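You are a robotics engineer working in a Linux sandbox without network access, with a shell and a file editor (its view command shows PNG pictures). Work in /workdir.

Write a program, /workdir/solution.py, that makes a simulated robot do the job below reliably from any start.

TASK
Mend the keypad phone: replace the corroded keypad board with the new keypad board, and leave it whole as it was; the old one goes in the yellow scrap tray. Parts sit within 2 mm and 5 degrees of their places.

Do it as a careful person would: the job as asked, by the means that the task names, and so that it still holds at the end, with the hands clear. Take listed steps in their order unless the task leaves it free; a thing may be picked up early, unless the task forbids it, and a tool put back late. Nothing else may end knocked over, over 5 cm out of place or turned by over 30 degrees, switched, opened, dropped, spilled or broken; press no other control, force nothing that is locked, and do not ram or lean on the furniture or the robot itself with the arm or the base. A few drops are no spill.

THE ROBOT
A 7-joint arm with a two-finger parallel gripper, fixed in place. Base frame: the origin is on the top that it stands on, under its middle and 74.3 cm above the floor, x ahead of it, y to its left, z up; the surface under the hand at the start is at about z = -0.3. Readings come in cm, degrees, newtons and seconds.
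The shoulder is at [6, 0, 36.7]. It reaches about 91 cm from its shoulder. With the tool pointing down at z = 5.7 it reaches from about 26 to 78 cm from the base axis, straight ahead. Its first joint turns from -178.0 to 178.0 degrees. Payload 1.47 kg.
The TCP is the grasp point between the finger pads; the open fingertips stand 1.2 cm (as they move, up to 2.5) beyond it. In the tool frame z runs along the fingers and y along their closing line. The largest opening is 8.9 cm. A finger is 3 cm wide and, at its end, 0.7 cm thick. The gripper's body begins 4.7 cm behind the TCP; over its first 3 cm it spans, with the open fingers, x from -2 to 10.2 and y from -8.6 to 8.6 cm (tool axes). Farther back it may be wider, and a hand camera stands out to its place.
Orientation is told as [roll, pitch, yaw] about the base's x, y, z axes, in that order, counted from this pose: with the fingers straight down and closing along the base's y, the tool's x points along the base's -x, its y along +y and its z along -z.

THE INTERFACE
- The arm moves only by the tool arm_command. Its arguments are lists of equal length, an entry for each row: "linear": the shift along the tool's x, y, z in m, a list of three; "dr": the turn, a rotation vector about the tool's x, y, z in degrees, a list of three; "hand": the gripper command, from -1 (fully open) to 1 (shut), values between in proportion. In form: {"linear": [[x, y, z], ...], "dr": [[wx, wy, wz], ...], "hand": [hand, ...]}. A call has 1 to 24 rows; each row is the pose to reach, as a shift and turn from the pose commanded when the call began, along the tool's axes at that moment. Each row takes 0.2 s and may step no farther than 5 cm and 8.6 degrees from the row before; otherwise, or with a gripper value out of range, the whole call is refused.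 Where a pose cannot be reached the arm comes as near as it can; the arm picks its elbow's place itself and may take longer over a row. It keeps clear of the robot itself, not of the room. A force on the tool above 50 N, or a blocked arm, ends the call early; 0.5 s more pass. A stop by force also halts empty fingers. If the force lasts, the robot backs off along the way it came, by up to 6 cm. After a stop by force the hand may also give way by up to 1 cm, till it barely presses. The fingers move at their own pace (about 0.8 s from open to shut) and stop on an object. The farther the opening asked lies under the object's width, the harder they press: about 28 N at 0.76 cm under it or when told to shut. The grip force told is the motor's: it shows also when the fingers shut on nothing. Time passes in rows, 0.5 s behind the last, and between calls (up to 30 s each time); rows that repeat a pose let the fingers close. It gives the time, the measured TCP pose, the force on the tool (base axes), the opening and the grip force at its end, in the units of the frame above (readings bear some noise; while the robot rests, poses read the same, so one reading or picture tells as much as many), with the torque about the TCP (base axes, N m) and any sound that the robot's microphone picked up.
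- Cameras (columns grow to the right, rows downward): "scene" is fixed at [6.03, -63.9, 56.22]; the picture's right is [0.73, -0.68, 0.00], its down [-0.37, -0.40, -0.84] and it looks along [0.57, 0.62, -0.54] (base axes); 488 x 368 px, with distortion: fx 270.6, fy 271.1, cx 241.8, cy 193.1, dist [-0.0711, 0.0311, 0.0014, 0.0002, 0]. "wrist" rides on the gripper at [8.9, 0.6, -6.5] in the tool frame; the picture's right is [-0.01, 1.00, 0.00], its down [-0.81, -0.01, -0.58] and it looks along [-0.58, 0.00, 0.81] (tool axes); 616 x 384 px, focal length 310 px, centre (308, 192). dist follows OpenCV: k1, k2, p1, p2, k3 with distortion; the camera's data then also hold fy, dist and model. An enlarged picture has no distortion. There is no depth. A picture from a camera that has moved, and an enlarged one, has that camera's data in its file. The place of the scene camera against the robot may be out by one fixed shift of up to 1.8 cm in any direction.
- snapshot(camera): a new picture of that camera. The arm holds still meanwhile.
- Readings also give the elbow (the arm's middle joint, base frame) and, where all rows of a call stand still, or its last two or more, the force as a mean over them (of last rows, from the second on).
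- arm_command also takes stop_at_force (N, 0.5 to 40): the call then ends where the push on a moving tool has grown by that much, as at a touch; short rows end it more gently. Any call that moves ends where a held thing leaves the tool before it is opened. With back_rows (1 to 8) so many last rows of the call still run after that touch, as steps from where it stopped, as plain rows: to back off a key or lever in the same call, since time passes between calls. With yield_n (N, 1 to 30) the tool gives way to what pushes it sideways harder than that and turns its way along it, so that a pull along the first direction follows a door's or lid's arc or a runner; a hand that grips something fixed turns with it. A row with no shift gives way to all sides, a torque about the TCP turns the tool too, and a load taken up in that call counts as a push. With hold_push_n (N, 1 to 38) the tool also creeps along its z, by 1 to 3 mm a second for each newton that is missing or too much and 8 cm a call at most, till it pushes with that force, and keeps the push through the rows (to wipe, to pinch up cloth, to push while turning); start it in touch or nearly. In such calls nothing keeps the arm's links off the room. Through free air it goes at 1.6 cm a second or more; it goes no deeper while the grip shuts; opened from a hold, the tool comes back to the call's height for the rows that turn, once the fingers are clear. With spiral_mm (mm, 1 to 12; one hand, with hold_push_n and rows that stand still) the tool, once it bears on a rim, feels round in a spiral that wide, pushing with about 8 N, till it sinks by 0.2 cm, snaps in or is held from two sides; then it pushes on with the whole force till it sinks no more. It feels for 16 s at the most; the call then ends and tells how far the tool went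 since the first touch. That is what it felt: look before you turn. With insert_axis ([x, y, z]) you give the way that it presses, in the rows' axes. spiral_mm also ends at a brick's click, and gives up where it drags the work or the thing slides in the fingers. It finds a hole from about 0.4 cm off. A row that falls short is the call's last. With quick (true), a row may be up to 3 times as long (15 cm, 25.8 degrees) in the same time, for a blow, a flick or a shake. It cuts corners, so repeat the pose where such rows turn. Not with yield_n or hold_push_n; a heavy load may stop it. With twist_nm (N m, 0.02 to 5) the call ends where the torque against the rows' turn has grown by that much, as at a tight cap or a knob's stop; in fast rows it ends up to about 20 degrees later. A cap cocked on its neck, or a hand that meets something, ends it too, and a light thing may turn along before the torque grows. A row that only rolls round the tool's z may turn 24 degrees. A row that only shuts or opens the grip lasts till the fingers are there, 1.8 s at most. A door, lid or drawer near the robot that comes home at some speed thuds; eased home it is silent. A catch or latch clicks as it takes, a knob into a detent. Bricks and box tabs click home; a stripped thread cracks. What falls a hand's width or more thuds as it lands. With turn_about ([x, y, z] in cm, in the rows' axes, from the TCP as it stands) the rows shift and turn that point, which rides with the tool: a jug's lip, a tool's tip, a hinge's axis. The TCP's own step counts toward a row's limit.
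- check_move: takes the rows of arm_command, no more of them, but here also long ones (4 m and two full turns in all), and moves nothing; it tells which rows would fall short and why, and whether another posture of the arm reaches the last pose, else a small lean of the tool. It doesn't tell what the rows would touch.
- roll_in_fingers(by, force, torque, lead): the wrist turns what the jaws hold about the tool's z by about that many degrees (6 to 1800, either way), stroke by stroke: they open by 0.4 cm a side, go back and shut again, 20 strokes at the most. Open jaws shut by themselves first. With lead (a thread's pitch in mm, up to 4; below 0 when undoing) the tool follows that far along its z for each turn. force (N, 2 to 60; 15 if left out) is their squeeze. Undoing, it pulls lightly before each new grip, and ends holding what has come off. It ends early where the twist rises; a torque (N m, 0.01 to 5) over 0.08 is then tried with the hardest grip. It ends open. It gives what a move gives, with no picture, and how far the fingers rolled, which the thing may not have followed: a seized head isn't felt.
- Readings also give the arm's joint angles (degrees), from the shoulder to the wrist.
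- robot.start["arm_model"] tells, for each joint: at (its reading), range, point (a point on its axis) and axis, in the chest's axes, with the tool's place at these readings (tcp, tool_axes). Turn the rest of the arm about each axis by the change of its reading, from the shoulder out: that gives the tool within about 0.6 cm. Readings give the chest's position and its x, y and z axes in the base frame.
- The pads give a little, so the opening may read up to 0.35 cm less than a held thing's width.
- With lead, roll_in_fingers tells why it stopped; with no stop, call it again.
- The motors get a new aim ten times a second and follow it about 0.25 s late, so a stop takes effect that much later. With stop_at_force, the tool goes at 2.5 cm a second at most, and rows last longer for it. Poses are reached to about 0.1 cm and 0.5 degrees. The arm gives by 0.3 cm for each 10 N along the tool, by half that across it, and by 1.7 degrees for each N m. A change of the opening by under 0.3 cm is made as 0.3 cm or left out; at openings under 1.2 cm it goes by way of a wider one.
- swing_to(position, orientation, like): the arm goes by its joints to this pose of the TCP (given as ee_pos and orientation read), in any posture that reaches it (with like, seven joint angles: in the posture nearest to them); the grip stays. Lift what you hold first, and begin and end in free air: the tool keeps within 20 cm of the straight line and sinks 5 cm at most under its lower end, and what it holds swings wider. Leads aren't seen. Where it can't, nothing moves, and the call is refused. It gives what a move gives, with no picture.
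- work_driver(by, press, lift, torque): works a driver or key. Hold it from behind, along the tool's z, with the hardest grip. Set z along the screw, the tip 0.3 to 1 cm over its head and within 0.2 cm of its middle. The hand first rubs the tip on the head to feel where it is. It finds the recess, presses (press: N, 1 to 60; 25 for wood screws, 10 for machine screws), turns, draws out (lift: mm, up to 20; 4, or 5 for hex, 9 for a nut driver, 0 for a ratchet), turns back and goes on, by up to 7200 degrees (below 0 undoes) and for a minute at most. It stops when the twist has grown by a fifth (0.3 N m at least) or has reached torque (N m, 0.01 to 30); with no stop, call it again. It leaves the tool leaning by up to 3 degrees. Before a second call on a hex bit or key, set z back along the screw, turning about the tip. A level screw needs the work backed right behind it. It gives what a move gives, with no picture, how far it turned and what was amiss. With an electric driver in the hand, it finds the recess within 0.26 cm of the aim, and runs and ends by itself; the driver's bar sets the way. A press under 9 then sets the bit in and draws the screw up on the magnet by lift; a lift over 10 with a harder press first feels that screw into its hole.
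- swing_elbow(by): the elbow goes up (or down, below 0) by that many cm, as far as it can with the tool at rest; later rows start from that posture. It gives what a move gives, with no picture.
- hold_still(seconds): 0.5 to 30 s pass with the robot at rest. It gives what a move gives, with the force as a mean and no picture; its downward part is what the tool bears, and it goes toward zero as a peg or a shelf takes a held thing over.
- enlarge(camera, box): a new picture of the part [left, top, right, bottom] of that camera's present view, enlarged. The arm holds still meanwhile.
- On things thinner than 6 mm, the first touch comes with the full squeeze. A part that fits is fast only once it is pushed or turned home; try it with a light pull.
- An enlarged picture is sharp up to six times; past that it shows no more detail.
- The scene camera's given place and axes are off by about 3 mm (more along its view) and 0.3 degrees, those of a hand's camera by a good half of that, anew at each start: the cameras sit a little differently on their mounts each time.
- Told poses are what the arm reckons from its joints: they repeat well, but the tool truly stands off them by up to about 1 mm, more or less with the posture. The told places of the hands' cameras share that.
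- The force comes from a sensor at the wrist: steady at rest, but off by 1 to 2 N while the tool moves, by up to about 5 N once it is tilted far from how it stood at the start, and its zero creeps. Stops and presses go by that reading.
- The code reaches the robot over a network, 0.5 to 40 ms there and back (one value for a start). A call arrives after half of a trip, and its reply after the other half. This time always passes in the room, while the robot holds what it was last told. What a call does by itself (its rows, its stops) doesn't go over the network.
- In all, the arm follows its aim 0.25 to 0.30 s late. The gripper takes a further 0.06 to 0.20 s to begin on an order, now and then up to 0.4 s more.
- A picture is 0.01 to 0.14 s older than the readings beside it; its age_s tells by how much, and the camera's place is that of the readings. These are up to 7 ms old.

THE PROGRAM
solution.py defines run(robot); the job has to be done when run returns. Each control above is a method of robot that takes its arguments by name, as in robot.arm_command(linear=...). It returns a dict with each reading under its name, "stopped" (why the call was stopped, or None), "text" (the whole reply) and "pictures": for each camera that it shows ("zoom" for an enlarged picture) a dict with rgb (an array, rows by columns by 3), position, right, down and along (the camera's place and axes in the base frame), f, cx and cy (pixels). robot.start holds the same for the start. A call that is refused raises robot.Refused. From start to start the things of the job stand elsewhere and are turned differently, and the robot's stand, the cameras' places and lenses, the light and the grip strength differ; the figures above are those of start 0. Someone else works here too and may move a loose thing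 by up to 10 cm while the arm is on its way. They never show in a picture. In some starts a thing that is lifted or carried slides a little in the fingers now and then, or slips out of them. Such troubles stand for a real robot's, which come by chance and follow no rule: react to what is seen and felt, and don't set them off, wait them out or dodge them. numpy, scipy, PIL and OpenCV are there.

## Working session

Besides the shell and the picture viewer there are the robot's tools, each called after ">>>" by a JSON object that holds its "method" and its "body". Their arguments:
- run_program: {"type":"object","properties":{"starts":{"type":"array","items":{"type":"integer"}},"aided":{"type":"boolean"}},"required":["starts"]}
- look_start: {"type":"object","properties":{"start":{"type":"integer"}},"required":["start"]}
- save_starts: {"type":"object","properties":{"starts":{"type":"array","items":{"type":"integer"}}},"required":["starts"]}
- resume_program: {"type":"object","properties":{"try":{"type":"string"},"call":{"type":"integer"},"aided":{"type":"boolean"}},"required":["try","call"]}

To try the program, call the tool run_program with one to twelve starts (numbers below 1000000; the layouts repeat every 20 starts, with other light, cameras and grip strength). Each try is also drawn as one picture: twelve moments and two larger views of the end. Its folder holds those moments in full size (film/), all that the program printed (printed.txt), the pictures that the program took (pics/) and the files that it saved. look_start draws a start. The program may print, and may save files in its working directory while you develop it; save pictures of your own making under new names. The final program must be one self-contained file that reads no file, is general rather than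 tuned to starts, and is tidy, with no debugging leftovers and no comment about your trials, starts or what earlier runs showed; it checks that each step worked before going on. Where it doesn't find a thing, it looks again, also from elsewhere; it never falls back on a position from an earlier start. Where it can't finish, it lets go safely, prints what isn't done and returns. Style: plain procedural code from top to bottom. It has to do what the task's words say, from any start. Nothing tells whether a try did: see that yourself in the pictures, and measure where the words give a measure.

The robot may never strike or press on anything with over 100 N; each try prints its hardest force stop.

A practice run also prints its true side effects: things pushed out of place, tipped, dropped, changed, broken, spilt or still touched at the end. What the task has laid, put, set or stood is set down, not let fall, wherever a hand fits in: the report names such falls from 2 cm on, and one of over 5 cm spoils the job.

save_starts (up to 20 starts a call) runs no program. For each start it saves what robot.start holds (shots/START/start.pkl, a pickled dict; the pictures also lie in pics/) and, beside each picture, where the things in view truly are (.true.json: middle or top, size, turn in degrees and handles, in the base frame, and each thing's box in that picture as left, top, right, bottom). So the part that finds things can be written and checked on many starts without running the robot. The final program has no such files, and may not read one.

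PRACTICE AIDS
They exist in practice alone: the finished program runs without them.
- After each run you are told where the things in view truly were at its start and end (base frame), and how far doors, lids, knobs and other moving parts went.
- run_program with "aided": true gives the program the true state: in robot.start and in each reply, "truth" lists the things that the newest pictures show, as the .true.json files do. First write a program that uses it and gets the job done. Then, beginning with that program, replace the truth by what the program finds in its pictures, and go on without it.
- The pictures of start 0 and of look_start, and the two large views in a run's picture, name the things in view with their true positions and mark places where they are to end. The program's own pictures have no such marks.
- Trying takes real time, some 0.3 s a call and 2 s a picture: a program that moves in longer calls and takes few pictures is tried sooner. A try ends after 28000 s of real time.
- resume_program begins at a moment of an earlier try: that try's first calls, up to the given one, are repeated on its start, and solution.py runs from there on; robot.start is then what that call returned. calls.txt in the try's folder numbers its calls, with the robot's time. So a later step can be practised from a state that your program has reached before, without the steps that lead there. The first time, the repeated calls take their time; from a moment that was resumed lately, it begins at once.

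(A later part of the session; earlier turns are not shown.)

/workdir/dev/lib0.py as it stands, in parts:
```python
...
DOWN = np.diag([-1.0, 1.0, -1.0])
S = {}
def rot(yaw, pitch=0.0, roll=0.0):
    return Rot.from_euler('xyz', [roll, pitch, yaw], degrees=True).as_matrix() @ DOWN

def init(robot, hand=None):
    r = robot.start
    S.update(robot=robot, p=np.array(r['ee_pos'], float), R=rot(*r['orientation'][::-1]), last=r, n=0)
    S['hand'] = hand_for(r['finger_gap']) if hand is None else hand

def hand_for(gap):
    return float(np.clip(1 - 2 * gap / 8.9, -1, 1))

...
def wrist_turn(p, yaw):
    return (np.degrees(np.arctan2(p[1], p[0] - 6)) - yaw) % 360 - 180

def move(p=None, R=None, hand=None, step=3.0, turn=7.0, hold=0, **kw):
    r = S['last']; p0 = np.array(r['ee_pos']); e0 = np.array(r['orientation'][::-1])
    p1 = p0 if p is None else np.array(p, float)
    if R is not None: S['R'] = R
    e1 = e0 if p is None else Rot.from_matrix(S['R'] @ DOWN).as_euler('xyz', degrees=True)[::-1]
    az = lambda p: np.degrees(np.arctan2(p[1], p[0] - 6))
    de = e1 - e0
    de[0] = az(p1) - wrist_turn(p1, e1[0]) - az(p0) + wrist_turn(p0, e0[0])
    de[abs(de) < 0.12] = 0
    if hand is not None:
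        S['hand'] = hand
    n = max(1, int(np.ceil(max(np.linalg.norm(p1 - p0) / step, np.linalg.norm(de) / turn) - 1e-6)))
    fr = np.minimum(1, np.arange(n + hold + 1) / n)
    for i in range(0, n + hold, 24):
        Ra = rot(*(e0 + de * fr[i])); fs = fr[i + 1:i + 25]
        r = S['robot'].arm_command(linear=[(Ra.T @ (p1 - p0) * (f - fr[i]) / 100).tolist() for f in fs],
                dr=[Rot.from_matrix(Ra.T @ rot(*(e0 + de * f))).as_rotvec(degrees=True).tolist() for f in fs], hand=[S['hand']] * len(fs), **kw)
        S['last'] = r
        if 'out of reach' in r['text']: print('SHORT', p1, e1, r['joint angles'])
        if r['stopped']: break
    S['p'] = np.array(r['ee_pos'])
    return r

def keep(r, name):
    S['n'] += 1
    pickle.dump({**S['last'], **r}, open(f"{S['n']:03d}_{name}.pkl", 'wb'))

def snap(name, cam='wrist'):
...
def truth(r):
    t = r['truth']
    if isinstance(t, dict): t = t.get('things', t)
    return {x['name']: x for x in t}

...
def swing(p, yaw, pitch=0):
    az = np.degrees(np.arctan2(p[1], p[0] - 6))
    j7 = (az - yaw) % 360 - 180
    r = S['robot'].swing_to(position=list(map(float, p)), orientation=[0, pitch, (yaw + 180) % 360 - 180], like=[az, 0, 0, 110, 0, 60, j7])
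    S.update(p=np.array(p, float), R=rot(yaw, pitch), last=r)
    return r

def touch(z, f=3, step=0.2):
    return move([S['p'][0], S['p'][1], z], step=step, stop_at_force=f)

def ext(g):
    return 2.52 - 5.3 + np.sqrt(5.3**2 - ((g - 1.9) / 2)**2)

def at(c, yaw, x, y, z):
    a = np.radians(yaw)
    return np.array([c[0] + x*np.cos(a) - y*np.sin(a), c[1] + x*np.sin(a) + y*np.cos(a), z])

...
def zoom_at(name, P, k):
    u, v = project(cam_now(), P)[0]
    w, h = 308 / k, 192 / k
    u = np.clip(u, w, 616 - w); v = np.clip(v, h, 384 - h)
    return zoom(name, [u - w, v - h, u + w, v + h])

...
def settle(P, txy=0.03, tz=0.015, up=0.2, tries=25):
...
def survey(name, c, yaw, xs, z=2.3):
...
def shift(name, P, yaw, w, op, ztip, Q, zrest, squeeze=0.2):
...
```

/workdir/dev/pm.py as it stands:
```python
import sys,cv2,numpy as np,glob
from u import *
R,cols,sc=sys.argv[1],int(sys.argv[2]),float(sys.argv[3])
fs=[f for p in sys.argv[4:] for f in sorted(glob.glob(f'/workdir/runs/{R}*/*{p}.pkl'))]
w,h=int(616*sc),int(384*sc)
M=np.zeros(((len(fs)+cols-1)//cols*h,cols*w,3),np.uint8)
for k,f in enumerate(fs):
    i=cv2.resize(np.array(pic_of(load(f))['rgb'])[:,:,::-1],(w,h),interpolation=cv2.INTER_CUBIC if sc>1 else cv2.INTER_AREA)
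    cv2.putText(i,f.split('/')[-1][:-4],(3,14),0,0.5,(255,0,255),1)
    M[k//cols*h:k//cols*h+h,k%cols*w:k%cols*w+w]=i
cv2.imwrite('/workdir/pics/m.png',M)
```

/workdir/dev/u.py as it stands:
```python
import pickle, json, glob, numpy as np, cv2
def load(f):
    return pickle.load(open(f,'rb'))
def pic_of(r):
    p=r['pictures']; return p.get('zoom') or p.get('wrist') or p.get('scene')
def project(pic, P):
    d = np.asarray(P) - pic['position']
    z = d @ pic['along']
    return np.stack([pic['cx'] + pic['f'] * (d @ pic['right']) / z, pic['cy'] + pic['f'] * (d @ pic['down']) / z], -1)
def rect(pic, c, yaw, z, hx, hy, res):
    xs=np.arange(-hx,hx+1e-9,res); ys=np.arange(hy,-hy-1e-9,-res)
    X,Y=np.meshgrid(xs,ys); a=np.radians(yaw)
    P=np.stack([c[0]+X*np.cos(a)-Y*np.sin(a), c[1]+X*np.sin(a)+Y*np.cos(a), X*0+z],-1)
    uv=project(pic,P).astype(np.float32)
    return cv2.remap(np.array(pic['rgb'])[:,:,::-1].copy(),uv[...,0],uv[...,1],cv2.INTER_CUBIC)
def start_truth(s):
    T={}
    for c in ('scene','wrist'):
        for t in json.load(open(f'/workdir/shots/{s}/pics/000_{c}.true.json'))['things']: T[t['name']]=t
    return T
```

>>> {"method": "run_program", "body": {"starts": [7], "aided": true}}

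```text
start 7: the program ran to its end; ended at 140 s after 117 calls; force stops 0; side effects: the hand isn't clear of kp shell; picture: runs/012_start7/film.png
truly, at the start (base frame, cm): new keypad board middle [39.9, -6.3, 1.0], turned -127.0 degrees; rubber keymat middle [49.1, 9.8, 2.6], turned -132.0 degrees; red front shell middle [51.0, 11.9, 2.3], turned -132.0 degrees; yellow scrap tray top [34.5, 15.0, 0.0], turned 180.0 degrees; yellow scrap tray middle [34.5, 15.0, 0.8], turned 180.0 degrees; circuit board mat middle [42.9, -8.5, 0.2], turned -127.0 degrees; spare parts mat middle [64.4, 25.5, 0.2], turned -132.0 degrees; keypad phone leaflet middle [72.0, -6.0, 13.6], turned -131.0 degrees
truly, at the end (base frame, cm): new keypad board middle [39.9, -6.3, 1.0], turned -127.0 degrees; rubber keymat middle [49.1, 9.8, 2.6], turned -132.0 degrees; red front shell middle [51.0, 11.9, 2.3], turned -132.0 degrees; yellow scrap tray top [34.5, 15.0, 0.0], turned 180.0 degrees; spare parts mat middle [64.4, 25.5, 0.2], turned -132.0 degrees; yellow scrap tray middle [34.5, 15.0, 0.8], turned 180.0 degrees; camera bezel middle [73.7, 36.6, 0.9], turned -132.0 degrees; copper heat plate middle [78.3, 32.2, 0.9], turned -132.0 degrees; keypad phone leaflet middle [72.0, -6.0, 13.6], turned -131.0 degrees; circuit board mat middle [42.9, -8.5, 0.2], turned -127.0 degrees; narrow cover plate middle [81.3, 35.5, 0.9], turned -132.0 degrees; loudspeaker box middle [77.1, 40.4, 1.0], turned -132.0 degrees; small parts mat middle [77.3, 40.0, 0.2], turned -132.0 degrees; link ribbon middle [86.0, 32.3, 1.0], turned -132.0 degrees; charging board middle [80.3, 44.0, 1.0], turned -132.0 degrees; wide cover plate middle [84.8, 39.4, 0.9], turned -132.0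 degrees
6.47 [(0.62, 2.47), (0.73, 2.43), (0.78, 2.54), (0.85, 2.71), (0.87, 2.7), (0.88, 2.67), (0.96, 2.75), (1.01, 2.77), (1.02, 2.78), (1.04, 2.76), (1.12, 2.72), (1.15, 2.72)]
6.47 [(-1.05, 2.74), (-1.05, 2.76), (-1.04, 2.77), (-0.97, 2.77), (-0.94, 2.74), (-0.87, 2.7), (-0.84, 2.64), (-0.83, 2.67), (-0.76, 2.46), (-0.75, 2.46), (-0.66, 2.5), (-0.66, 2.51)]
[(-7.28, 2.76), (-7.28, 2.78), (-7.1, 2.75), (-7.1, 2.77), (-7.08, 2.78), (-6.95, 2.77), (-6.93, 2.77), (-6.9, 2.77), (-6.77, 2.76), (-6.77, 2.79), (-6.65, 2.76), (-6.65, 2.77), (-6.63, 2.78), (-6.58, 2.77)]
```

```bash
cd /workdir; python3 - <<'EOF'
s=open('dev/lib0.py').read()
s=s.replace("""    S['hand'] = hand_for(r['finger_gap']) if""","""    if 'ee_pos' not in r: raise SystemExit
    S['cam0'] = {**r, **robot.snapshot(camera='wrist')}
    S['hand'] = hand_for(r['finger_gap']) if""")
open('dev/lib0.py','w').write(s)
EOF
cat > dev/m.py <<'EOF'

def run(robot):
    init(robot)
    c = [50.95,11.94,2.3]; yaw = -131.8
    m = [64.4,25.5,0]
    shift('keymat', at(c,yaw,3.05,0,2.6), yaw, 3.45, 4.2, 2.55, at(m,yaw,3.5,-.6,0), 1.0, .15)
    survey('dome', c, yaw, (3,))
    shift('dome', at(c,yaw,2.85,0,2.3), yaw, 3.97, 4.7, 2.15, at(m,yaw,-3.5,-.6,0), .8)
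    print(' '*1500)
EOF
cat dev/lib0.py dev/m.py > solution.py
```

```text
(no output)
```

>>> {"method": "resume_program", "body": {"try": "011_start7", "call": 52, "aided": true}}

```text
start 7: the program ran to its end; ended at 172 s after 68 calls; force stops 0; side effects: none; picture: runs/013_start7/film.png
truly, at the start (base frame, cm): new keypad board middle [39.9, -6.3, 1.0], turned -127.0 degrees; rubber keymat middle [49.1, 9.8, 2.6], turned -132.0 degrees; red front shell middle [51.0, 11.9, 2.3], turned -132.0 degrees; yellow scrap tray top [34.5, 15.0, 0.0], turned 180.0 degrees; yellow scrap tray middle [34.5, 15.0, 0.8], turned 180.0 degrees; circuit board mat middle [42.9, -8.5, 0.2], turned -127.0 degrees; spare parts mat middle [64.4, 25.5, 0.2], turned -132.0 degrees; keypad phone leaflet middle [72.0, -6.0, 13.6], turned -131.0 degrees
truly, at the end (base frame, cm): new keypad board middle [39.9, -6.3, 1.0], turned -127.0 degrees; oblong earpiece middle [66.9, 29.1, 1.1], turned -132.0 degrees; small display middle [65.0, 27.1, 1.1], turned -132.0 degrees; white dome sheet middle [61.7, 23.4, 1.0], turned -132.0 degrees; rubber keymat middle [61.7, 23.4, 1.3], turned -132.0 degrees; red front shell middle [69.8, 20.6, 1.3], turned -132.0 degrees; corroded keypad board middle [63.7, 25.5, 1.1], turned -132.0 degrees; yellow scrap tray top [34.5, 15.0, 0.0], turned 180.0 degrees; spare parts mat middle [64.4, 25.5, 0.2], turned -132.0 degrees; camera bezel middle [73.7, 36.6, 0.9], turned -132.0 degrees; copper heat plate middle [78.3, 32.2, 0.9], turned -132.0 degrees; loudspeaker box middle [77.1, 40.4, 1.0], turned -132.0 degrees; small parts mat middle [77.3, 40.0, 0.2], turned -132.0 degrees; narrow cover plate middle [81.3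, 35.5, 0.9], turned -132.0 degrees; link ribbon middle [86.0, 32.3, 1.0], turned -132.0 degrees; charging board middle [80.3, 44.0, 1.0], turned -132.0 degrees
orroded keypad board [63.7, 25.5, 1.1] [10.9, 4.2, 0.5] -131.0 0 [0.8, 1.3]
settle 2 [-0.01   0.005 -0.032]
settle 2 [-0.01   0.005 -0.002]
dome grip t 158.9 [49.06, 9.81, 4.57] [-0.4, -0.2, -131.9] F [0.0, 0.0, 0.1] T [-0.01, 0.0, 0.0] gap 3.76 grip 0.1 ['mean force: [-0.06, -0.05, 0.27]']
lift t 160.3 [49.04, 9.79, 4.87] [0.0, 0.2, -131.9] F [0.0, -0.1, 0.1] T [0.02, 0.0, 0.0] gap 3.76 grip 0.0 []
lift t 162.0 [49.09, 9.77, 6.17] [0.4, 0.0, -131.9] F [0.1, -0.1, 0.2] T [0.01, 0.01, 0.0] gap 3.76 grip 0.0 []
     white dome sheet [61.7, 23.3, 1.0] [4.8, 4.0, 0.1] -132.0 0 [1.0, 1.1]
set t 167.4 [66.35, 28.55, 3.42] [-0.1, 0.3, -131.9] F [0.1, 0.0, 0.8] T [0.0, -0.01, 0.01] gap 3.76 grip 0.3 ['stopped in row 9: the force on the tool changed by as much as was aske']
open t 169.0 [66.36, 28.55, 3.42] [-0.1, 0.3, -131.9] F [0.1, 0.0, 0.4] T [0.0, 0.02, 0.01] gap 4.88 grip 0.0 ['mean force: [-0.02, -0.07, 0.34]']
     white dome sheet [61.7, 23.4, 1.0] [4.8, 4.0, 0.1] -132.0 0 [1.0, 1.1]
```

```bash
cd /workdir; R=$(ls -d runs/* | tail -1); grep -v "^ *$" $R/printed.txt | cut -c1-130; tail -1 $R/calls.txt; python3 dev/pm.py 013 3 1 keymat_held keymat_parked dome_top dome_side dome_held dome_parked
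```

```text
settle 6 [ 0.017 -0.004  0.013]
settle 10 [-0.023 -0.004 -0.007]
keymat grip t 113.2 [48.95, 9.68, 5.04] [0.4, 0.0, -131.8] F [0.0, -0.2, 1.0] T [0.03, -0.03, 0.0] gap 3.37 grip 2.8 ['mean force:
lift t 114.6 [48.92, 9.66, 5.43] [0.0, 0.3, -131.8] F [-0.3, 0.0, -0.2] T [0.0, -0.03, -0.01] gap 3.37 grip 2.3 []
lift t 116.4 [48.95, 9.68, 6.63] [-0.3, -0.1, -131.9] F [-0.3, -0.2, -0.1] T [0.03, -0.04, 0.0] gap 3.37 grip 2.1 []
     rubber keymat [49.1, 9.8, 4.2] [4.8, 4.0, 0.5] -132.0 1 [3.9, 4.6]
set t 120.9 [61.6, 23.24, 3.74] [0.0, 0.2, -131.9] F [-0.3, -0.3, 0.6] T [0.01, -0.02, 0.0] gap 3.37 grip 1.5 ['stopped in row 6: 
open t 122.7 [61.6, 23.24, 3.74] [0.0, 0.2, -131.9] F [-0.3, -0.1, 0.1] T [0.02, -0.04, 0.0] gap 4.36 grip 0.0 ['mean force: [-0.1
     rubber keymat [61.8, 23.4, 1.3] [4.8, 4.0, 0.5] -132.0 0 [1.1, 1.6]
     new keypad board [39.9, -6.3, 1.0] [10.9, 4.2, 0.5] -127.0 0 [0.7, 1.2]
     oblong earpiece [66.9, 29.1, 1.1] [0.7, 1.5, 0.4] -131.0 0 [1.0, 1.3]
     small display [65.0, 27.1, 1.1] [4.4, 3.6, 0.4] -131.0 0 [1.0, 1.3]
     white dome sheet [61.7, 23.3, 1.0] [4.8, 4.0, 0.1] -132.0 0 [1.0, 1.1]
     rubber keymat [61.8, 23.4, 1.3] [4.8, 4.0, 0.5] -132.0 0 [1.1, 1.6]
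     red front shell [69.8, 20.6, 1.3] [11.7, 4.9, 1.0] -132.0 0 [0.8, 1.8]
     corroded keypad board [63.7, 25.5, 1.1] [10.9, 4.2, 0.5] -131.0 0 [0.8, 1.3]
settle 2 [-0.01   0.005 -0.032]
settle 2 [-0.01   0.005 -0.002]
dome grip t 158.9 [49.06, 9.81, 4.57] [-0.4, -0.2, -131.9] F [0.0, 0.0, 0.1] T [-0.01, 0.0, 0.0] gap 3.76 grip 0.1 ['mean force: [
lift t 160.3 [49.04, 9.79, 4.87] [0.0, 0.2, -131.9] F [0.0, -0.1, 0.1] T [0.02, 0.0, 0.0] gap 3.76 grip 0.0 []
lift t 162.0 [49.09, 9.77, 6.17] [0.4, 0.0, -131.9] F [0.1, -0.1, 0.2] T [0.01, 0.01, 0.0] gap 3.76 grip 0.0 []
     white dome sheet [61.7, 23.3, 1.0] [4.8, 4.0, 0.1] -132.0 0 [1.0, 1.1]
set t 167.4 [66.35, 28.55, 3.42] [-0.1, 0.3, -131.9] F [0.1, 0.0, 0.8] T [0.0, -0.01, 0.01] gap 3.76 grip 0.3 ['stopped in row 9: 
open t 169.0 [66.36, 28.55, 3.42] [-0.1, 0.3, -131.9] F [0.1, 0.0, 0.4] T [0.0, 0.02, 0.01] gap 4.88 grip 0.0 ['mean force: [-0.02
     white dome sheet [61.7, 23.4, 1.0] [4.8, 4.0, 0.1] -132.0 0 [1.0, 1.1]
120 171.7 s arm_command
```

View /workdir/pics/m.png

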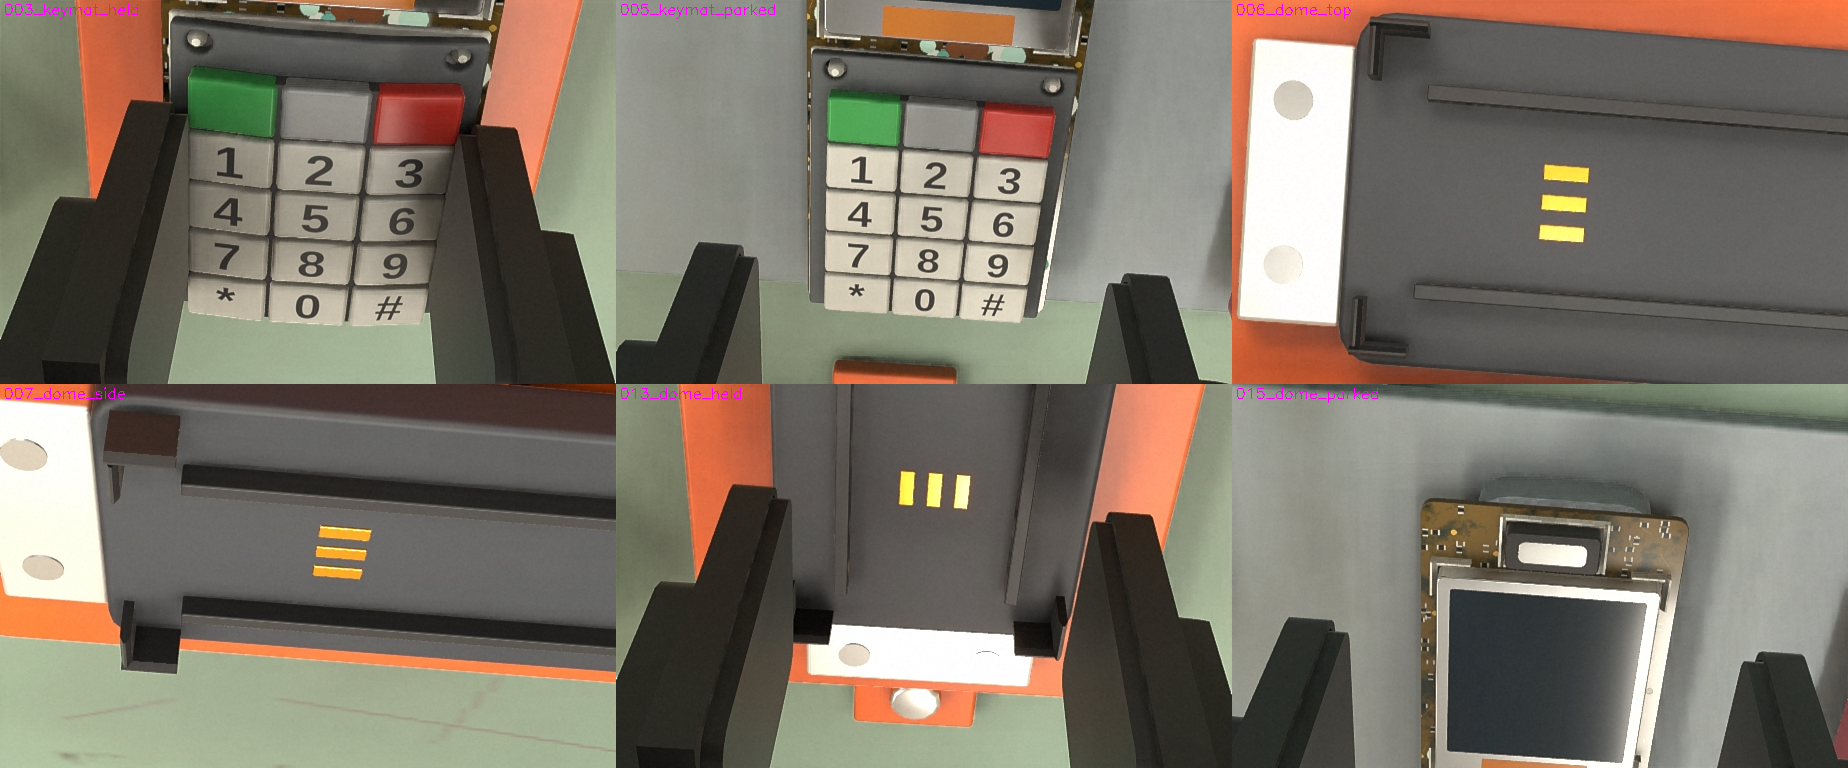

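```bash
cd /workdir; python3 - <<'EOF'
s=open('dev/lib0.py').read()
a=s.index('def move'); b=s.index('def keep')
s=s[:a]+'''def move(p=None, R=None, hand=None, step=3.0, turn=7.0, hold=0, **kw):
    eul = lambda R: Rot.from_matrix(R @ DOWN).as_euler('xyz', degrees=True)[::-1]
    p0 = S['p']; e0 = eul(S['R'])
    p1 = p0 if p is None else np.array(p, float)
    e1 = e0 if R is None else eul(R)
    az = lambda p: np.degrees(np.arctan2(p[1], p[0] - 6))
    de = e1 - e0
    de[0] = az(p1) - wrist_turn(p1, e1[0]) - az(p0) + wrist_turn(p0, e0[0])
    if hand is not None:
        S['hand'] = hand
    n = max(1, int(np.ceil(max(np.linalg.norm(p1 - p0) / step, np.linalg.norm(de) / turn) - 1e-6)))
    fr = np.minimum(1, np.arange(n + hold + 1) / n)
    for i in range(0, n + hold, 24):
        Ra = rot(*(e0 + de * fr[i])); fs = fr[i + 1:i + 25]
        r = S['robot'].arm_command(linear=[(Ra.T @ (p1 - p0) * (f - fr[i]) / 100).tolist() for f in fs],
                dr=[Rot.from_matrix(Ra.T @ rot(*(e0 + de * f))).as_rotvec(degrees=True).tolist() for f in fs], hand=[S['hand']] * len(fs), **kw)
        S['last'] = r
        if 'out of reach' in r['text']:
            print('SHORT', p1, e1, r['joint angles'])
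            S['p'] = np.array(r['ee_pos']); S['R'] = rot(*r['orientation'][::-1]); return r
        if r['stopped']:
            u = (p1 - p0) / max(1e-9, np.linalg.norm(p1 - p0))
            S['p'] = p0 + u * (u @ (r['ee_pos'] - p0)); return r
    S['p'] = p1; S['R'] = rot(*e1)
    return r

'''+s[b:]
open('dev/lib0.py','w').write(s)
EOF
cat > dev/m.py <<'EOF'

def run(robot):
    init(robot)
    c = [50.95,11.94,2.3]; yaw = -131.8
    swing(at(c,yaw,3,0,9), yaw)
    P = at(c,yaw,3.05,0.03,2.55+ext(3.45))
    move(P+[0,0,1], hand=hand_for(4.2), hold=3)
    for g in (3.55,3.5,3.47,3.44,3.41,3.38,3.35,3.32):
        settle(P, .03, .03)
        r = move(hand=hand_for(g), hold=3)
        r2 = move(S['p']+[0,0,.7], step=.1)
        z = zoom_at(f'sq{g}', P-[0,0,2], 2.7); T = truth(z)
        print(g, r['finger_gap'], r['grasp_force'], r2['finger_gap'], r2['grasp_force'], [(k[:8], T[k]['foot_top_z'][0]) for k in ('rubber keymat','white dome sheet','corroded keypad board') if k in T])
        touch(P[2], 2, .1)
        move(hand=hand_for(4.2), hold=3)
    move(S['p']+[0,0,3])
EOF
cat dev/lib0.py dev/m.py > solution.py
```

```text
(no output)
```

>>> {"method": "resume_program", "body": {"try": "011_start7", "call": 52, "aided": true}}

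```text
start 7: the program ran to its end; ended at 221 s after 113 calls; force stops 0; side effects: none; picture: runs/014_start7/film.png
truly, at the start (base frame, cm): new keypad board middle [39.9, -6.3, 1.0], turned -127.0 degrees; rubber keymat middle [49.1, 9.8, 2.6], turned -132.0 degrees; red front shell middle [51.0, 11.9, 2.3], turned -132.0 degrees; yellow scrap tray top [34.5, 15.0, 0.0], turned 180.0 degrees; yellow scrap tray middle [34.5, 15.0, 0.8], turned 180.0 degrees; circuit board mat middle [42.9, -8.5, 0.2], turned -127.0 degrees; spare parts mat middle [64.4, 25.5, 0.2], turned -132.0 degrees; keypad phone leaflet middle [72.0, -6.0, 13.6], turned -131.0 degrees
truly, at the end (base frame, cm): new keypad board middle [39.9, -6.3, 1.0], turned -127.0 degrees; oblong earpiece middle [54.3, 15.6, 2.4], turned -132.0 degrees; small display middle [52.4, 13.5, 2.4], turned -132.0 degrees; white dome sheet middle [49.1, 9.7, 2.3], turned -130.0 degrees; rubber keymat middle [49.1, 9.8, 2.6], turned -132.0 degrees; red front shell middle [69.8, 20.6, 1.3], turned -132.0 degrees; corroded keypad board middle [51.0, 12.0, 2.4], turned -132.0 degrees; yellow scrap tray top [34.5, 15.0, 0.0], turned 180.0 degrees; yellow scrap tray middle [34.5, 15.0, 0.8], turned 180.0 degrees; circuit board mat middle [42.9, -8.5, 0.2], turned -127.0 degrees; spare parts mat middle [64.4, 25.5, 0.2], turned -132.0 degrees; keypad phone leaflet middle [72.0, -6.0, 13.6], turned -131.0 degrees; camera bezel middle [73.7, 36.6, 0.9], turned -132.0 degrees; copper heat plate middle [78.3, 32.2, 0.9], turned -132.0 degrees; narrow cover plate middle [81.3, 35.5, 0.9], turned -132.0 degrees; loudspeaker box middle [77.1, 40.4, 1.0], turned -132.0 degrees
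settle 9 [-0.021  0.006  0.003]
3.55 3.56 0.1 3.56 0.1 [('rubber k', 2.3), ('white do', 2.2), ('corroded', 2.1)]
settle 5 [-0.011  0.016 -0.027]
3.5 3.46 0.0 3.46 0.1 [('rubber k', 2.3), ('white do', 2.2), ('corroded', 2.1)]
settle 0 [-0.001 -0.014 -0.017]
3.47 3.46 0.0 3.46 0.1 [('rubber k', 2.3), ('white do', 2.2), ('corroded', 2.1)]
settle 11 [ 0.009 -0.004 -0.007]
3.44 3.46 0.0 3.46 0.0 [('rubber k', 2.3), ('white do', 2.2), ('corroded', 2.1)]
settle 22 [-0.001 -0.004  0.023]
3.41 3.37 0.8 3.37 0.6 [('rubber k', 3.1), ('white do', 2.2), ('corroded', 2.1)]
settle 6 [-0.001  0.026 -0.027]
3.38 3.37 0.2 3.37 0.5 [('rubber k', 3.0), ('white do', 2.2), ('corroded', 2.1)]
settle 11 [-0.011  0.006  0.003]
3.35 3.37 0.0 3.4 0.4 [('rubber k', 3.1), ('white do', 2.2), ('corroded', 2.1)]
settle 4 [-0.001 -0.014  0.013]
3.32 3.37 2.1 3.33 1.1 [('rubber k', 3.0), ('white do', 2.2), ('corroded', 2.1)]
```

```bash
cd /workdir; cat > dev/m.py <<'EOF'

def run(robot):
    init(robot)
    c = [50.97,11.92,2.3]; yaw = -131.8
    m = [64.4,25.5,0]
    swing(at(c,yaw,3,0,9), yaw)
    shift('keymat', at(c,yaw,3.05,0,2.6), yaw, 3.45, 4.2, 2.55, at(m,yaw,3.7,-.6,0), 1.0, .07)
    survey('dome', c, yaw, (3,))
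    shift('dome', at(c,yaw,2.85,0,2.3), yaw, 3.97, 4.7, 2.15, at(m,yaw,-3.5,-.6,0), .8)
    shift('display', at(c,yaw,-2.1,0,2.5), yaw, 3.55, 4.4, 2.25, at(m,yaw,-2.5,-8.3,0), .8)
    survey('ear', c, yaw, (-3,3))
    print(' '*1500)
EOF
cat dev/lib0.py dev/m.py > solution.py
```

```text
(no output)
```

>>> {"method": "resume_program", "body": {"try": "011_start7", "call": 52, "aided": true}}

```text
start 7: the program ran to its end; ended at 266 s after 135 calls; force stops 0; side effects: none; picture: runs/015_start7/film.png
truly, at the start (base frame, cm): new keypad board middle [39.9, -6.3, 1.0], turned -127.0 degrees; rubber keymat middle [49.1, 9.8, 2.6], turned -132.0 degrees; red front shell middle [51.0, 11.9, 2.3], turned -132.0 degrees; yellow scrap tray top [34.5, 15.0, 0.0], turned 180.0 degrees; yellow scrap tray middle [34.5, 15.0, 0.8], turned 180.0 degrees; circuit board mat middle [42.9, -8.5, 0.2], turned -127.0 degrees; spare parts mat middle [64.4, 25.5, 0.2], turned -132.0 degrees; keypad phone leaflet middle [72.0, -6.0, 13.6], turned -131.0 degrees
truly, at the end (base frame, cm): new keypad board middle [39.9, -6.3, 1.0], turned -127.0 degrees; oblong earpiece middle [54.3, 15.5, 2.4], turned -132.0 degrees; small display middle [59.9, 32.8, 1.0], turned -132.0 degrees; white dome sheet middle [49.0, 9.8, 2.3], turned -133.0 degrees; rubber keymat middle [62.0, 23.7, 1.1], turned -132.0 degrees; red front shell middle [69.8, 20.6, 1.3], turned -132.0 degrees; corroded keypad board middle [51.0, 12.0, 2.4], turned -132.0 degrees; yellow scrap tray top [34.5, 15.0, 0.0], turned 180.0 degrees; yellow scrap tray middle [34.5, 15.0, 0.8], turned 180.0 degrees; circuit board mat middle [42.9, -8.5, 0.2], turned -127.0 degrees; spare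 parts mat middle [64.4, 25.5, 0.2], turned -132.0 degrees; keypad phone leaflet middle [72.0, -6.0, 13.6], turned -131.0 degrees; camera bezel middle [73.7, 36.6, 0.9], turned -132.0 degrees; copper heat plate middle [78.3, 32.2, 0.9], turned -132.0 degrees; narrow cover plate middle [81.3, 35.5, 0.9], turned -132.0 degrees; loudspeaker box middle [77.1, 40.4, 1.0], turned -132.0 degrees
 display [52.4, 13.5, 4.0] [4.4, 3.6, 0.4] -132.0 0 [3.8, 4.1]
set t 212.9 [59.89, 32.84, 3.32] [0.1, 0.0, -132.0] F [-0.5, -0.1, 0.9] T [0.01, -0.05, 0.0] gap 3.56 grip 18.3 ['stopped in row 9: the force on the tool changed by as much as was aske']
open t 214.7 [59.89, 32.84, 3.32] [0.1, 0.0, -132.0] F [0.0, -0.2, 0.4] T [0.02, 0.0, 0.0] gap 4.55 grip 0.1 ['mean force: [-0.2, -0.28, 0.47]']
     small display [59.9, 32.8, 1.0] [4.4, 3.6, 0.4] -132.0 0 [0.8, 1.2]
     new keypad board [39.9, -6.3, 1.0] [10.9, 4.2, 0.5] -127.0 0 [0.7, 1.2]
     oblong earpiece [54.3, 15.5, 2.4] [0.7, 1.5, 0.4] -132.0 0 [2.2, 2.6]
     small display [59.9, 32.8, 1.0] [4.4, 3.6, 0.4] -132.0 0 [0.8, 1.2]
     white dome sheet [49.0, 9.8, 2.3] [4.8, 4.0, 0.1] -133.0 0 [2.2, 2.3]
     rubber keymat [62.0, 23.7, 1.1] [4.8, 4.0, 0.5] -132.0 0 [0.8, 1.4]
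     red front shell [69.8, 20.6, 1.3] [11.7, 4.9, 1.0] -132.0 0 [0.8, 1.8]
     corroded keypad board [51.0, 12.0, 2.4] [10.9, 4.2, 0.5] -132.0 0 [2.1, 2.6]
```

```bash
cd /workdir; R=$(ls -d runs/* | tail -1); grep -v "^ *$" $R/printed.txt | grep -v "^settle\|^lift\|^open" | cut -c1-130; tail -1 $R/calls.txt; python3 dev/pm.py 015 3 1 keymat_held dome_top dome_held dome_parked display_held ear_top ear_side
```

```text
keymat grip t 136.2 [48.94, 9.63, 5.03] [-0.1, -0.1, -131.7] F [-0.2, 0.1, 0.4] T [-0.01, -0.04, 0.0] gap 3.37 grip 0.5 ['mean for
     rubber keymat [49.1, 9.8, 4.2] [4.8, 4.0, 0.5] -132.0 0 [4.0, 4.5]
set t 144.5 [61.43, 23.14, 3.62] [-0.1, -0.1, -131.8] F [-0.6, 0.1, 1.4] T [0.05, 0.03, 0.02] gap 3.37 grip 0.5 ['stopped in row 9
     rubber keymat [62.0, 23.7, 1.1] [4.8, 4.0, 0.5] -132.0 0 [0.8, 1.4]
     new keypad board [39.9, -6.3, 1.0] [10.9, 4.2, 0.5] -127.0 0 [0.7, 1.2]
     oblong earpiece [54.2, 15.6, 2.4] [0.7, 1.5, 0.4] -132.0 0 [2.2, 2.6]
     small display [52.4, 13.5, 2.4] [4.4, 3.6, 0.4] -132.0 0 [2.2, 2.6]
     white dome sheet [49.1, 9.8, 2.3] [4.8, 4.0, 0.1] -132.0 0 [2.2, 2.3]
     rubber keymat [62.0, 23.7, 1.1] [4.8, 4.0, 0.5] -132.0 0 [0.8, 1.4]
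     red front shell [69.8, 20.6, 1.3] [11.7, 4.9, 1.0] -132.0 0 [0.8, 1.8]
     corroded keypad board [51.0, 11.9, 2.4] [10.9, 4.2, 0.5] -132.0 0 [2.1, 2.6]
dome grip t 179.7 [49.11, 9.74, 4.71] [0.0, 0.0, -132.1] F [0.1, -0.5, 3.4] T [0.05, 0.07, -0.01] gap 3.83 grip 1.0 ['mean force: 
     white dome sheet [49.0, 9.8, 2.3] [4.8, 4.0, 0.1] -132.0 0 [2.2, 2.4]
set t 189.0 [66.28, 28.48, 2.64] [0.1, 0.0, -132.0] F [-0.1, -0.2, 0.4] T [0.03, -0.02, 0.0] gap 3.8 grip 0.0 []
     white dome sheet [49.0, 9.8, 2.3] [4.8, 4.0, 0.1] -132.0 0 [2.2, 2.4]
display grip t 203.8 [52.36, 13.48, 4.72] [0.1, 0.0, -132.0] F [-0.1, -0.1, 0.3] T [0.01, -0.01, 0.0] gap 3.56 grip 17.7 ['mean fo
     small display [52.4, 13.5, 4.0] [4.4, 3.6, 0.4] -132.0 0 [3.8, 4.1]
set t 212.9 [59.89, 32.84, 3.32] [0.1, 0.0, -132.0] F [-0.5, -0.1, 0.9] T [0.01, -0.05, 0.0] gap 3.56 grip 18.3 ['stopped in row 9
     small display [59.9, 32.8, 1.0] [4.4, 3.6, 0.4] -132.0 0 [0.8, 1.2]
     new keypad board [39.9, -6.3, 1.0] [10.9, 4.2, 0.5] -127.0 0 [0.7, 1.2]
     oblong earpiece [54.3, 15.5, 2.4] [0.7, 1.5, 0.4] -132.0 0 [2.2, 2.6]
     small display [59.9, 32.8, 1.0] [4.4, 3.6, 0.4] -132.0 0 [0.8, 1.2]
     white dome sheet [49.0, 9.8, 2.3] [4.8, 4.0, 0.1] -133.0 0 [2.2, 2.3]
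     rubber keymat [62.0, 23.7, 1.1] [4.8, 4.0, 0.5] -132.0 0 [0.8, 1.4]
     red front shell [69.8, 20.6, 1.3] [11.7, 4.9, 1.0] -132.0 0 [0.8, 1.8]
     corroded keypad board [51.0, 12.0, 2.4] [10.9, 4.2, 0.5] -132.0 0 [2.1, 2.6]
187 265.7 s enlarge
```

View /workdir/pics/m.png

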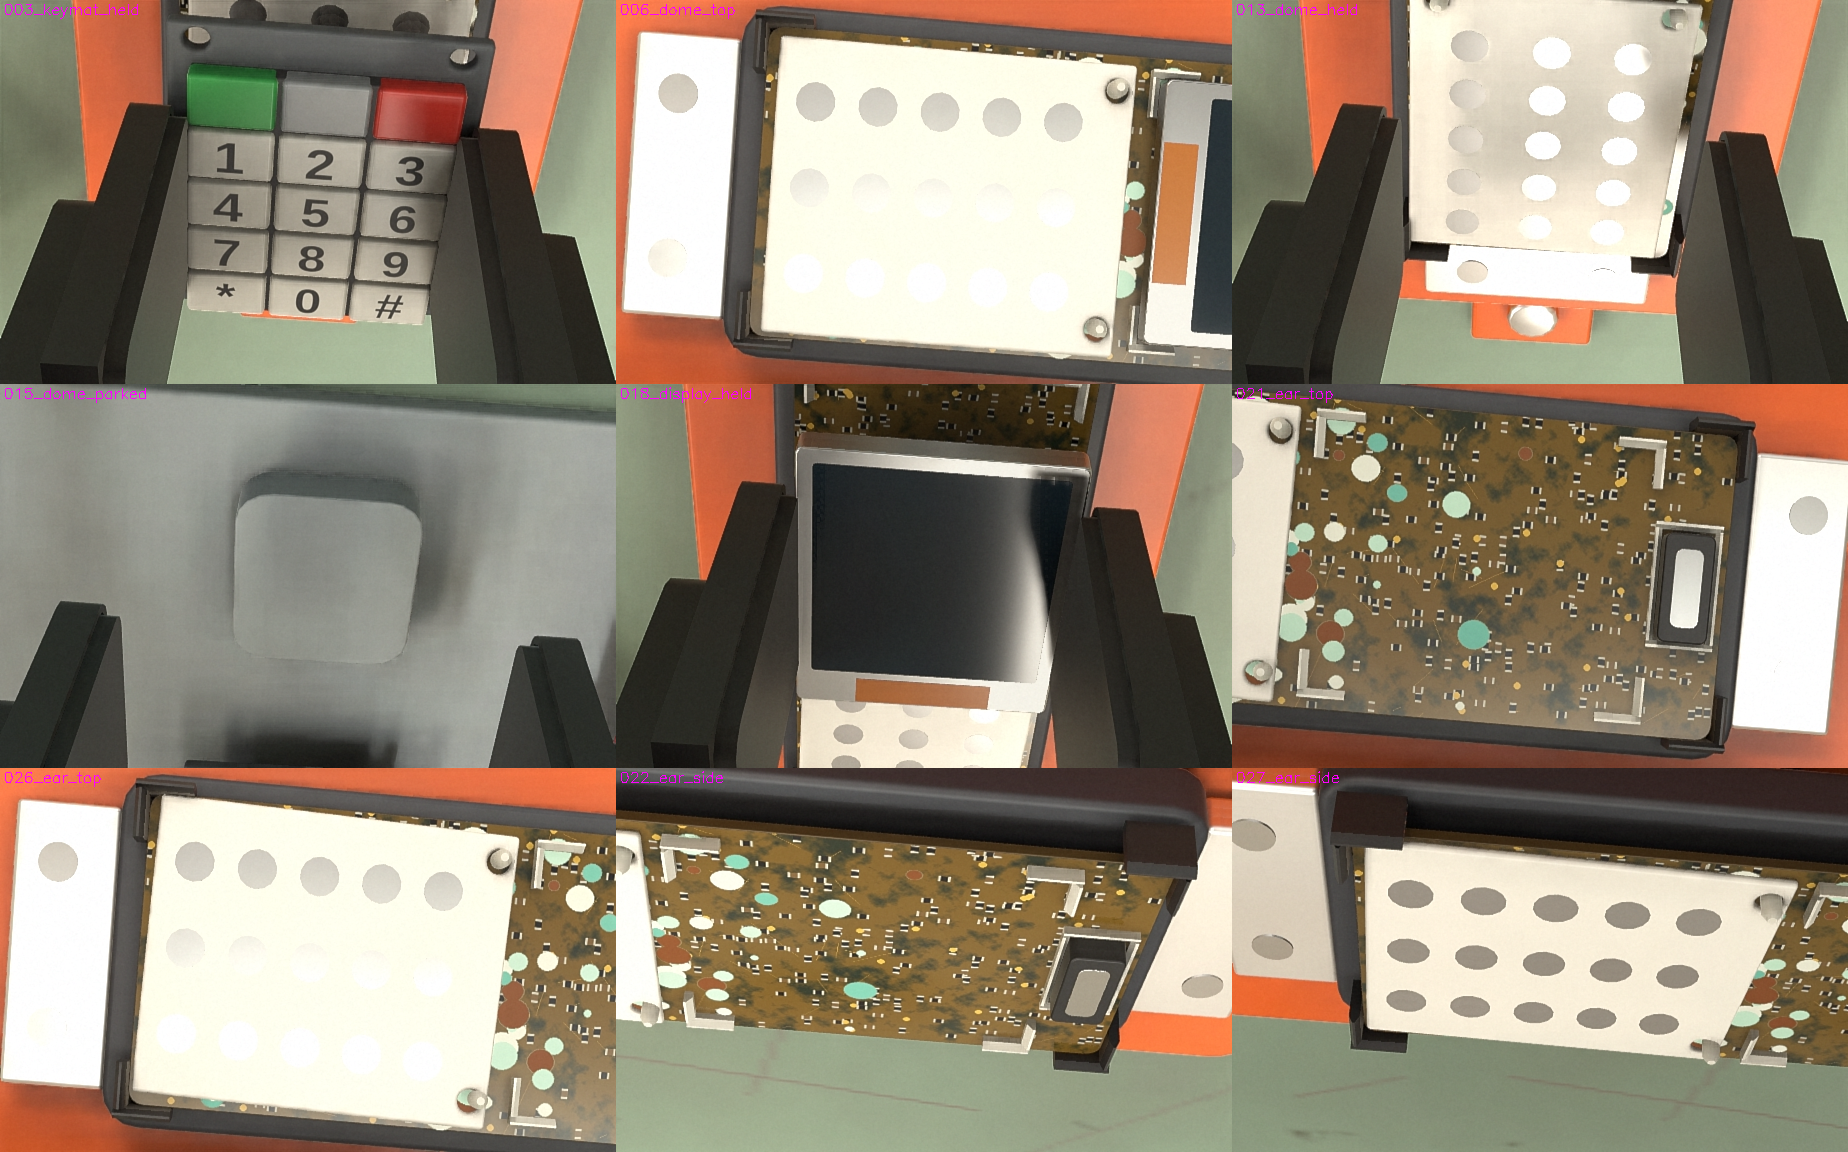

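```bash
cd /workdir; python3 -c "
import sys; sys.path.insert(0,'dev')
from u import *
for n in ['003_keymat_held','004_keymat_over','005_keymat_parked','011_dome_pre','012_dome_grip','013_dome_held']:
    r=load(f'runs/015_start7/{n}.pkl'); print(n,r['t'],r['ee_pos'],[list(t.values())[1:] for t in r['truth'] if n[4:8] in t['name']])
"; sed -n '88,118p' runs/015_start7/calls.txt | tr '\n' ';'; python3 dev/pm.py 015 2 1.3 keymat_over dome_pre dome_grip dome_held
```

```text
003_keymat_held 139.4 [48.95, 9.64, 6.63] [[[49.1, 9.8, 4.2], [4.8, 4.0, 0.5], -132.0, 0, [4.0, 4.5]]]
004_keymat_over 142.3 [61.47, 23.11, 4.19] [[[61.9, 23.7, 1.1], [4.8, 4.0, 0.5], -132.0, 0, [0.8, 1.4]]]
005_keymat_parked 148.1 [61.47, 23.1, 6.62] [[[62.0, 23.7, 1.1], [4.8, 4.0, 0.5], -132.0, 0, [0.8, 1.4]]]
011_dome_pre 178.1 [49.04, 9.79, 4.57] [[[49.1, 9.8, 2.3], [4.8, 4.0, 0.1], -132.0, 0, [2.2, 2.3]]]
012_dome_grip 179.7 [49.11, 9.74, 4.71] [[[49.0, 9.8, 2.4], [4.8, 4.0, 0.1], -132.0, 4, [2.2, 2.6]]]
013_dome_held 182.8 [49.03, 9.8, 6.24] [[[49.0, 9.8, 2.3], [4.8, 4.0, 0.1], -132.0, 0, [2.2, 2.4]]]
88 127.0 s arm_command;89 127.9 s arm_command;90 128.9 s arm_command;91 129.9 s arm_command;92 130.8 s arm_command;93 131.8 s arm_command;94 132.8 s arm_command;95 133.7 s arm_command;96 134.7 s arm_command;97 134.7 s enlarge;98 136.2 s arm_command;99 136.2 s enlarge;100 137.6 s arm_command;101 139.4 s arm_command;102 139.4 s enlarge;103 141.4 s arm_command;104 142.3 s arm_command;105 142.3 s enlarge;106 144.5 s arm_command;107 146.3 s arm_command;108 148.1 s arm_command;109 148.1 s enlarge;110 148.8 s arm_command;111 150.6 s arm_command;112 153.9 s arm_command;113 153.9 s enlarge;114 156.4 s arm_command;115 156.4 s enlarge;116 158.2 s arm_command;117 158.2 s enlarge;118 163.5 s arm_command;
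```

View /workdir/pics/m.png

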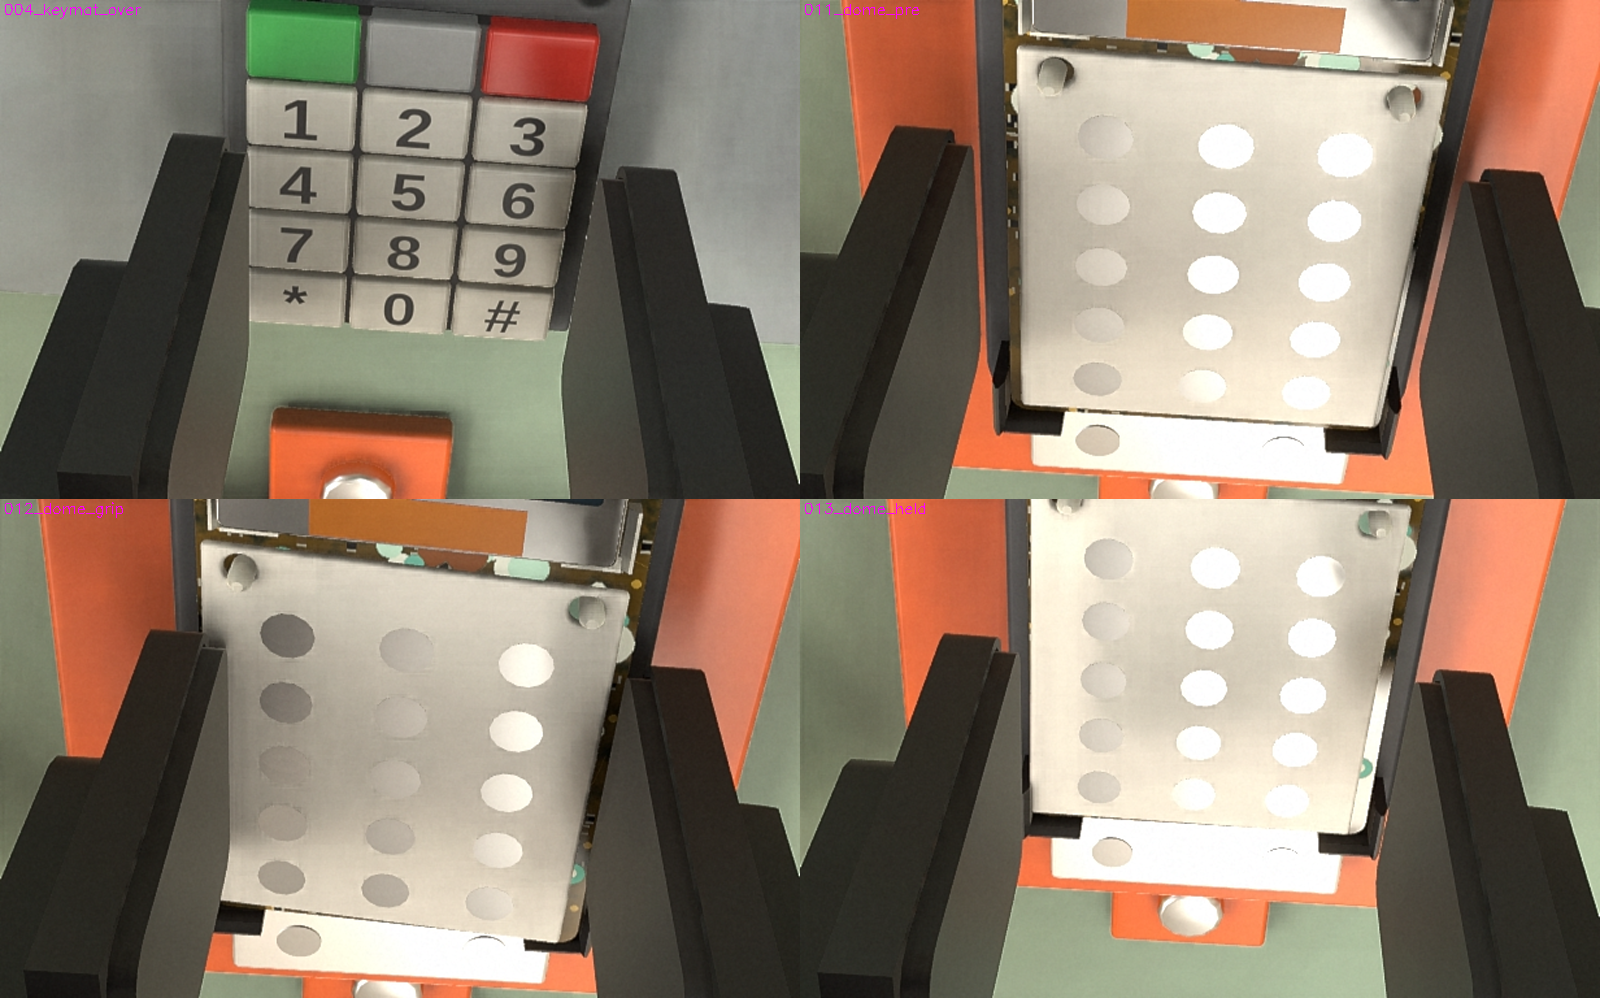

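```bash
cd /workdir; cat > dev/m.py <<'EOF'

def run(robot):
    init(robot)
    for g0 in (4.7, 4.45):
        o = []
        for g in np.arange(3.80, 4.1, .01):
            move(hand=hand_for(g0), hold=2)
            o.append(move(hand=hand_for(g), hold=2)['finger_gap'])
        print(g0, o)
    move(hand=hand_for(4.7), hold=2)
    print('creep', [(round(g,2), move(hand=hand_for(g), hold=2)['finger_gap']) for g in np.arange(4.2, 3.6, -.03).tolist()])
    print('open', [(round(g,2), move(hand=hand_for(g), hold=2)['finger_gap']) for g in np.arange(3.7, 4.8, .1).tolist()])
    o = []
    for g in np.arange(3.80, 4.1, .02):
        move(hand=hand_for(3.2), hold=2)
        o.append(move(hand=hand_for(g), hold=2)['finger_gap'])
    print('up', o)
EOF
cat dev/lib0.py dev/m.py > solution.py
```

```text
(no output)
```

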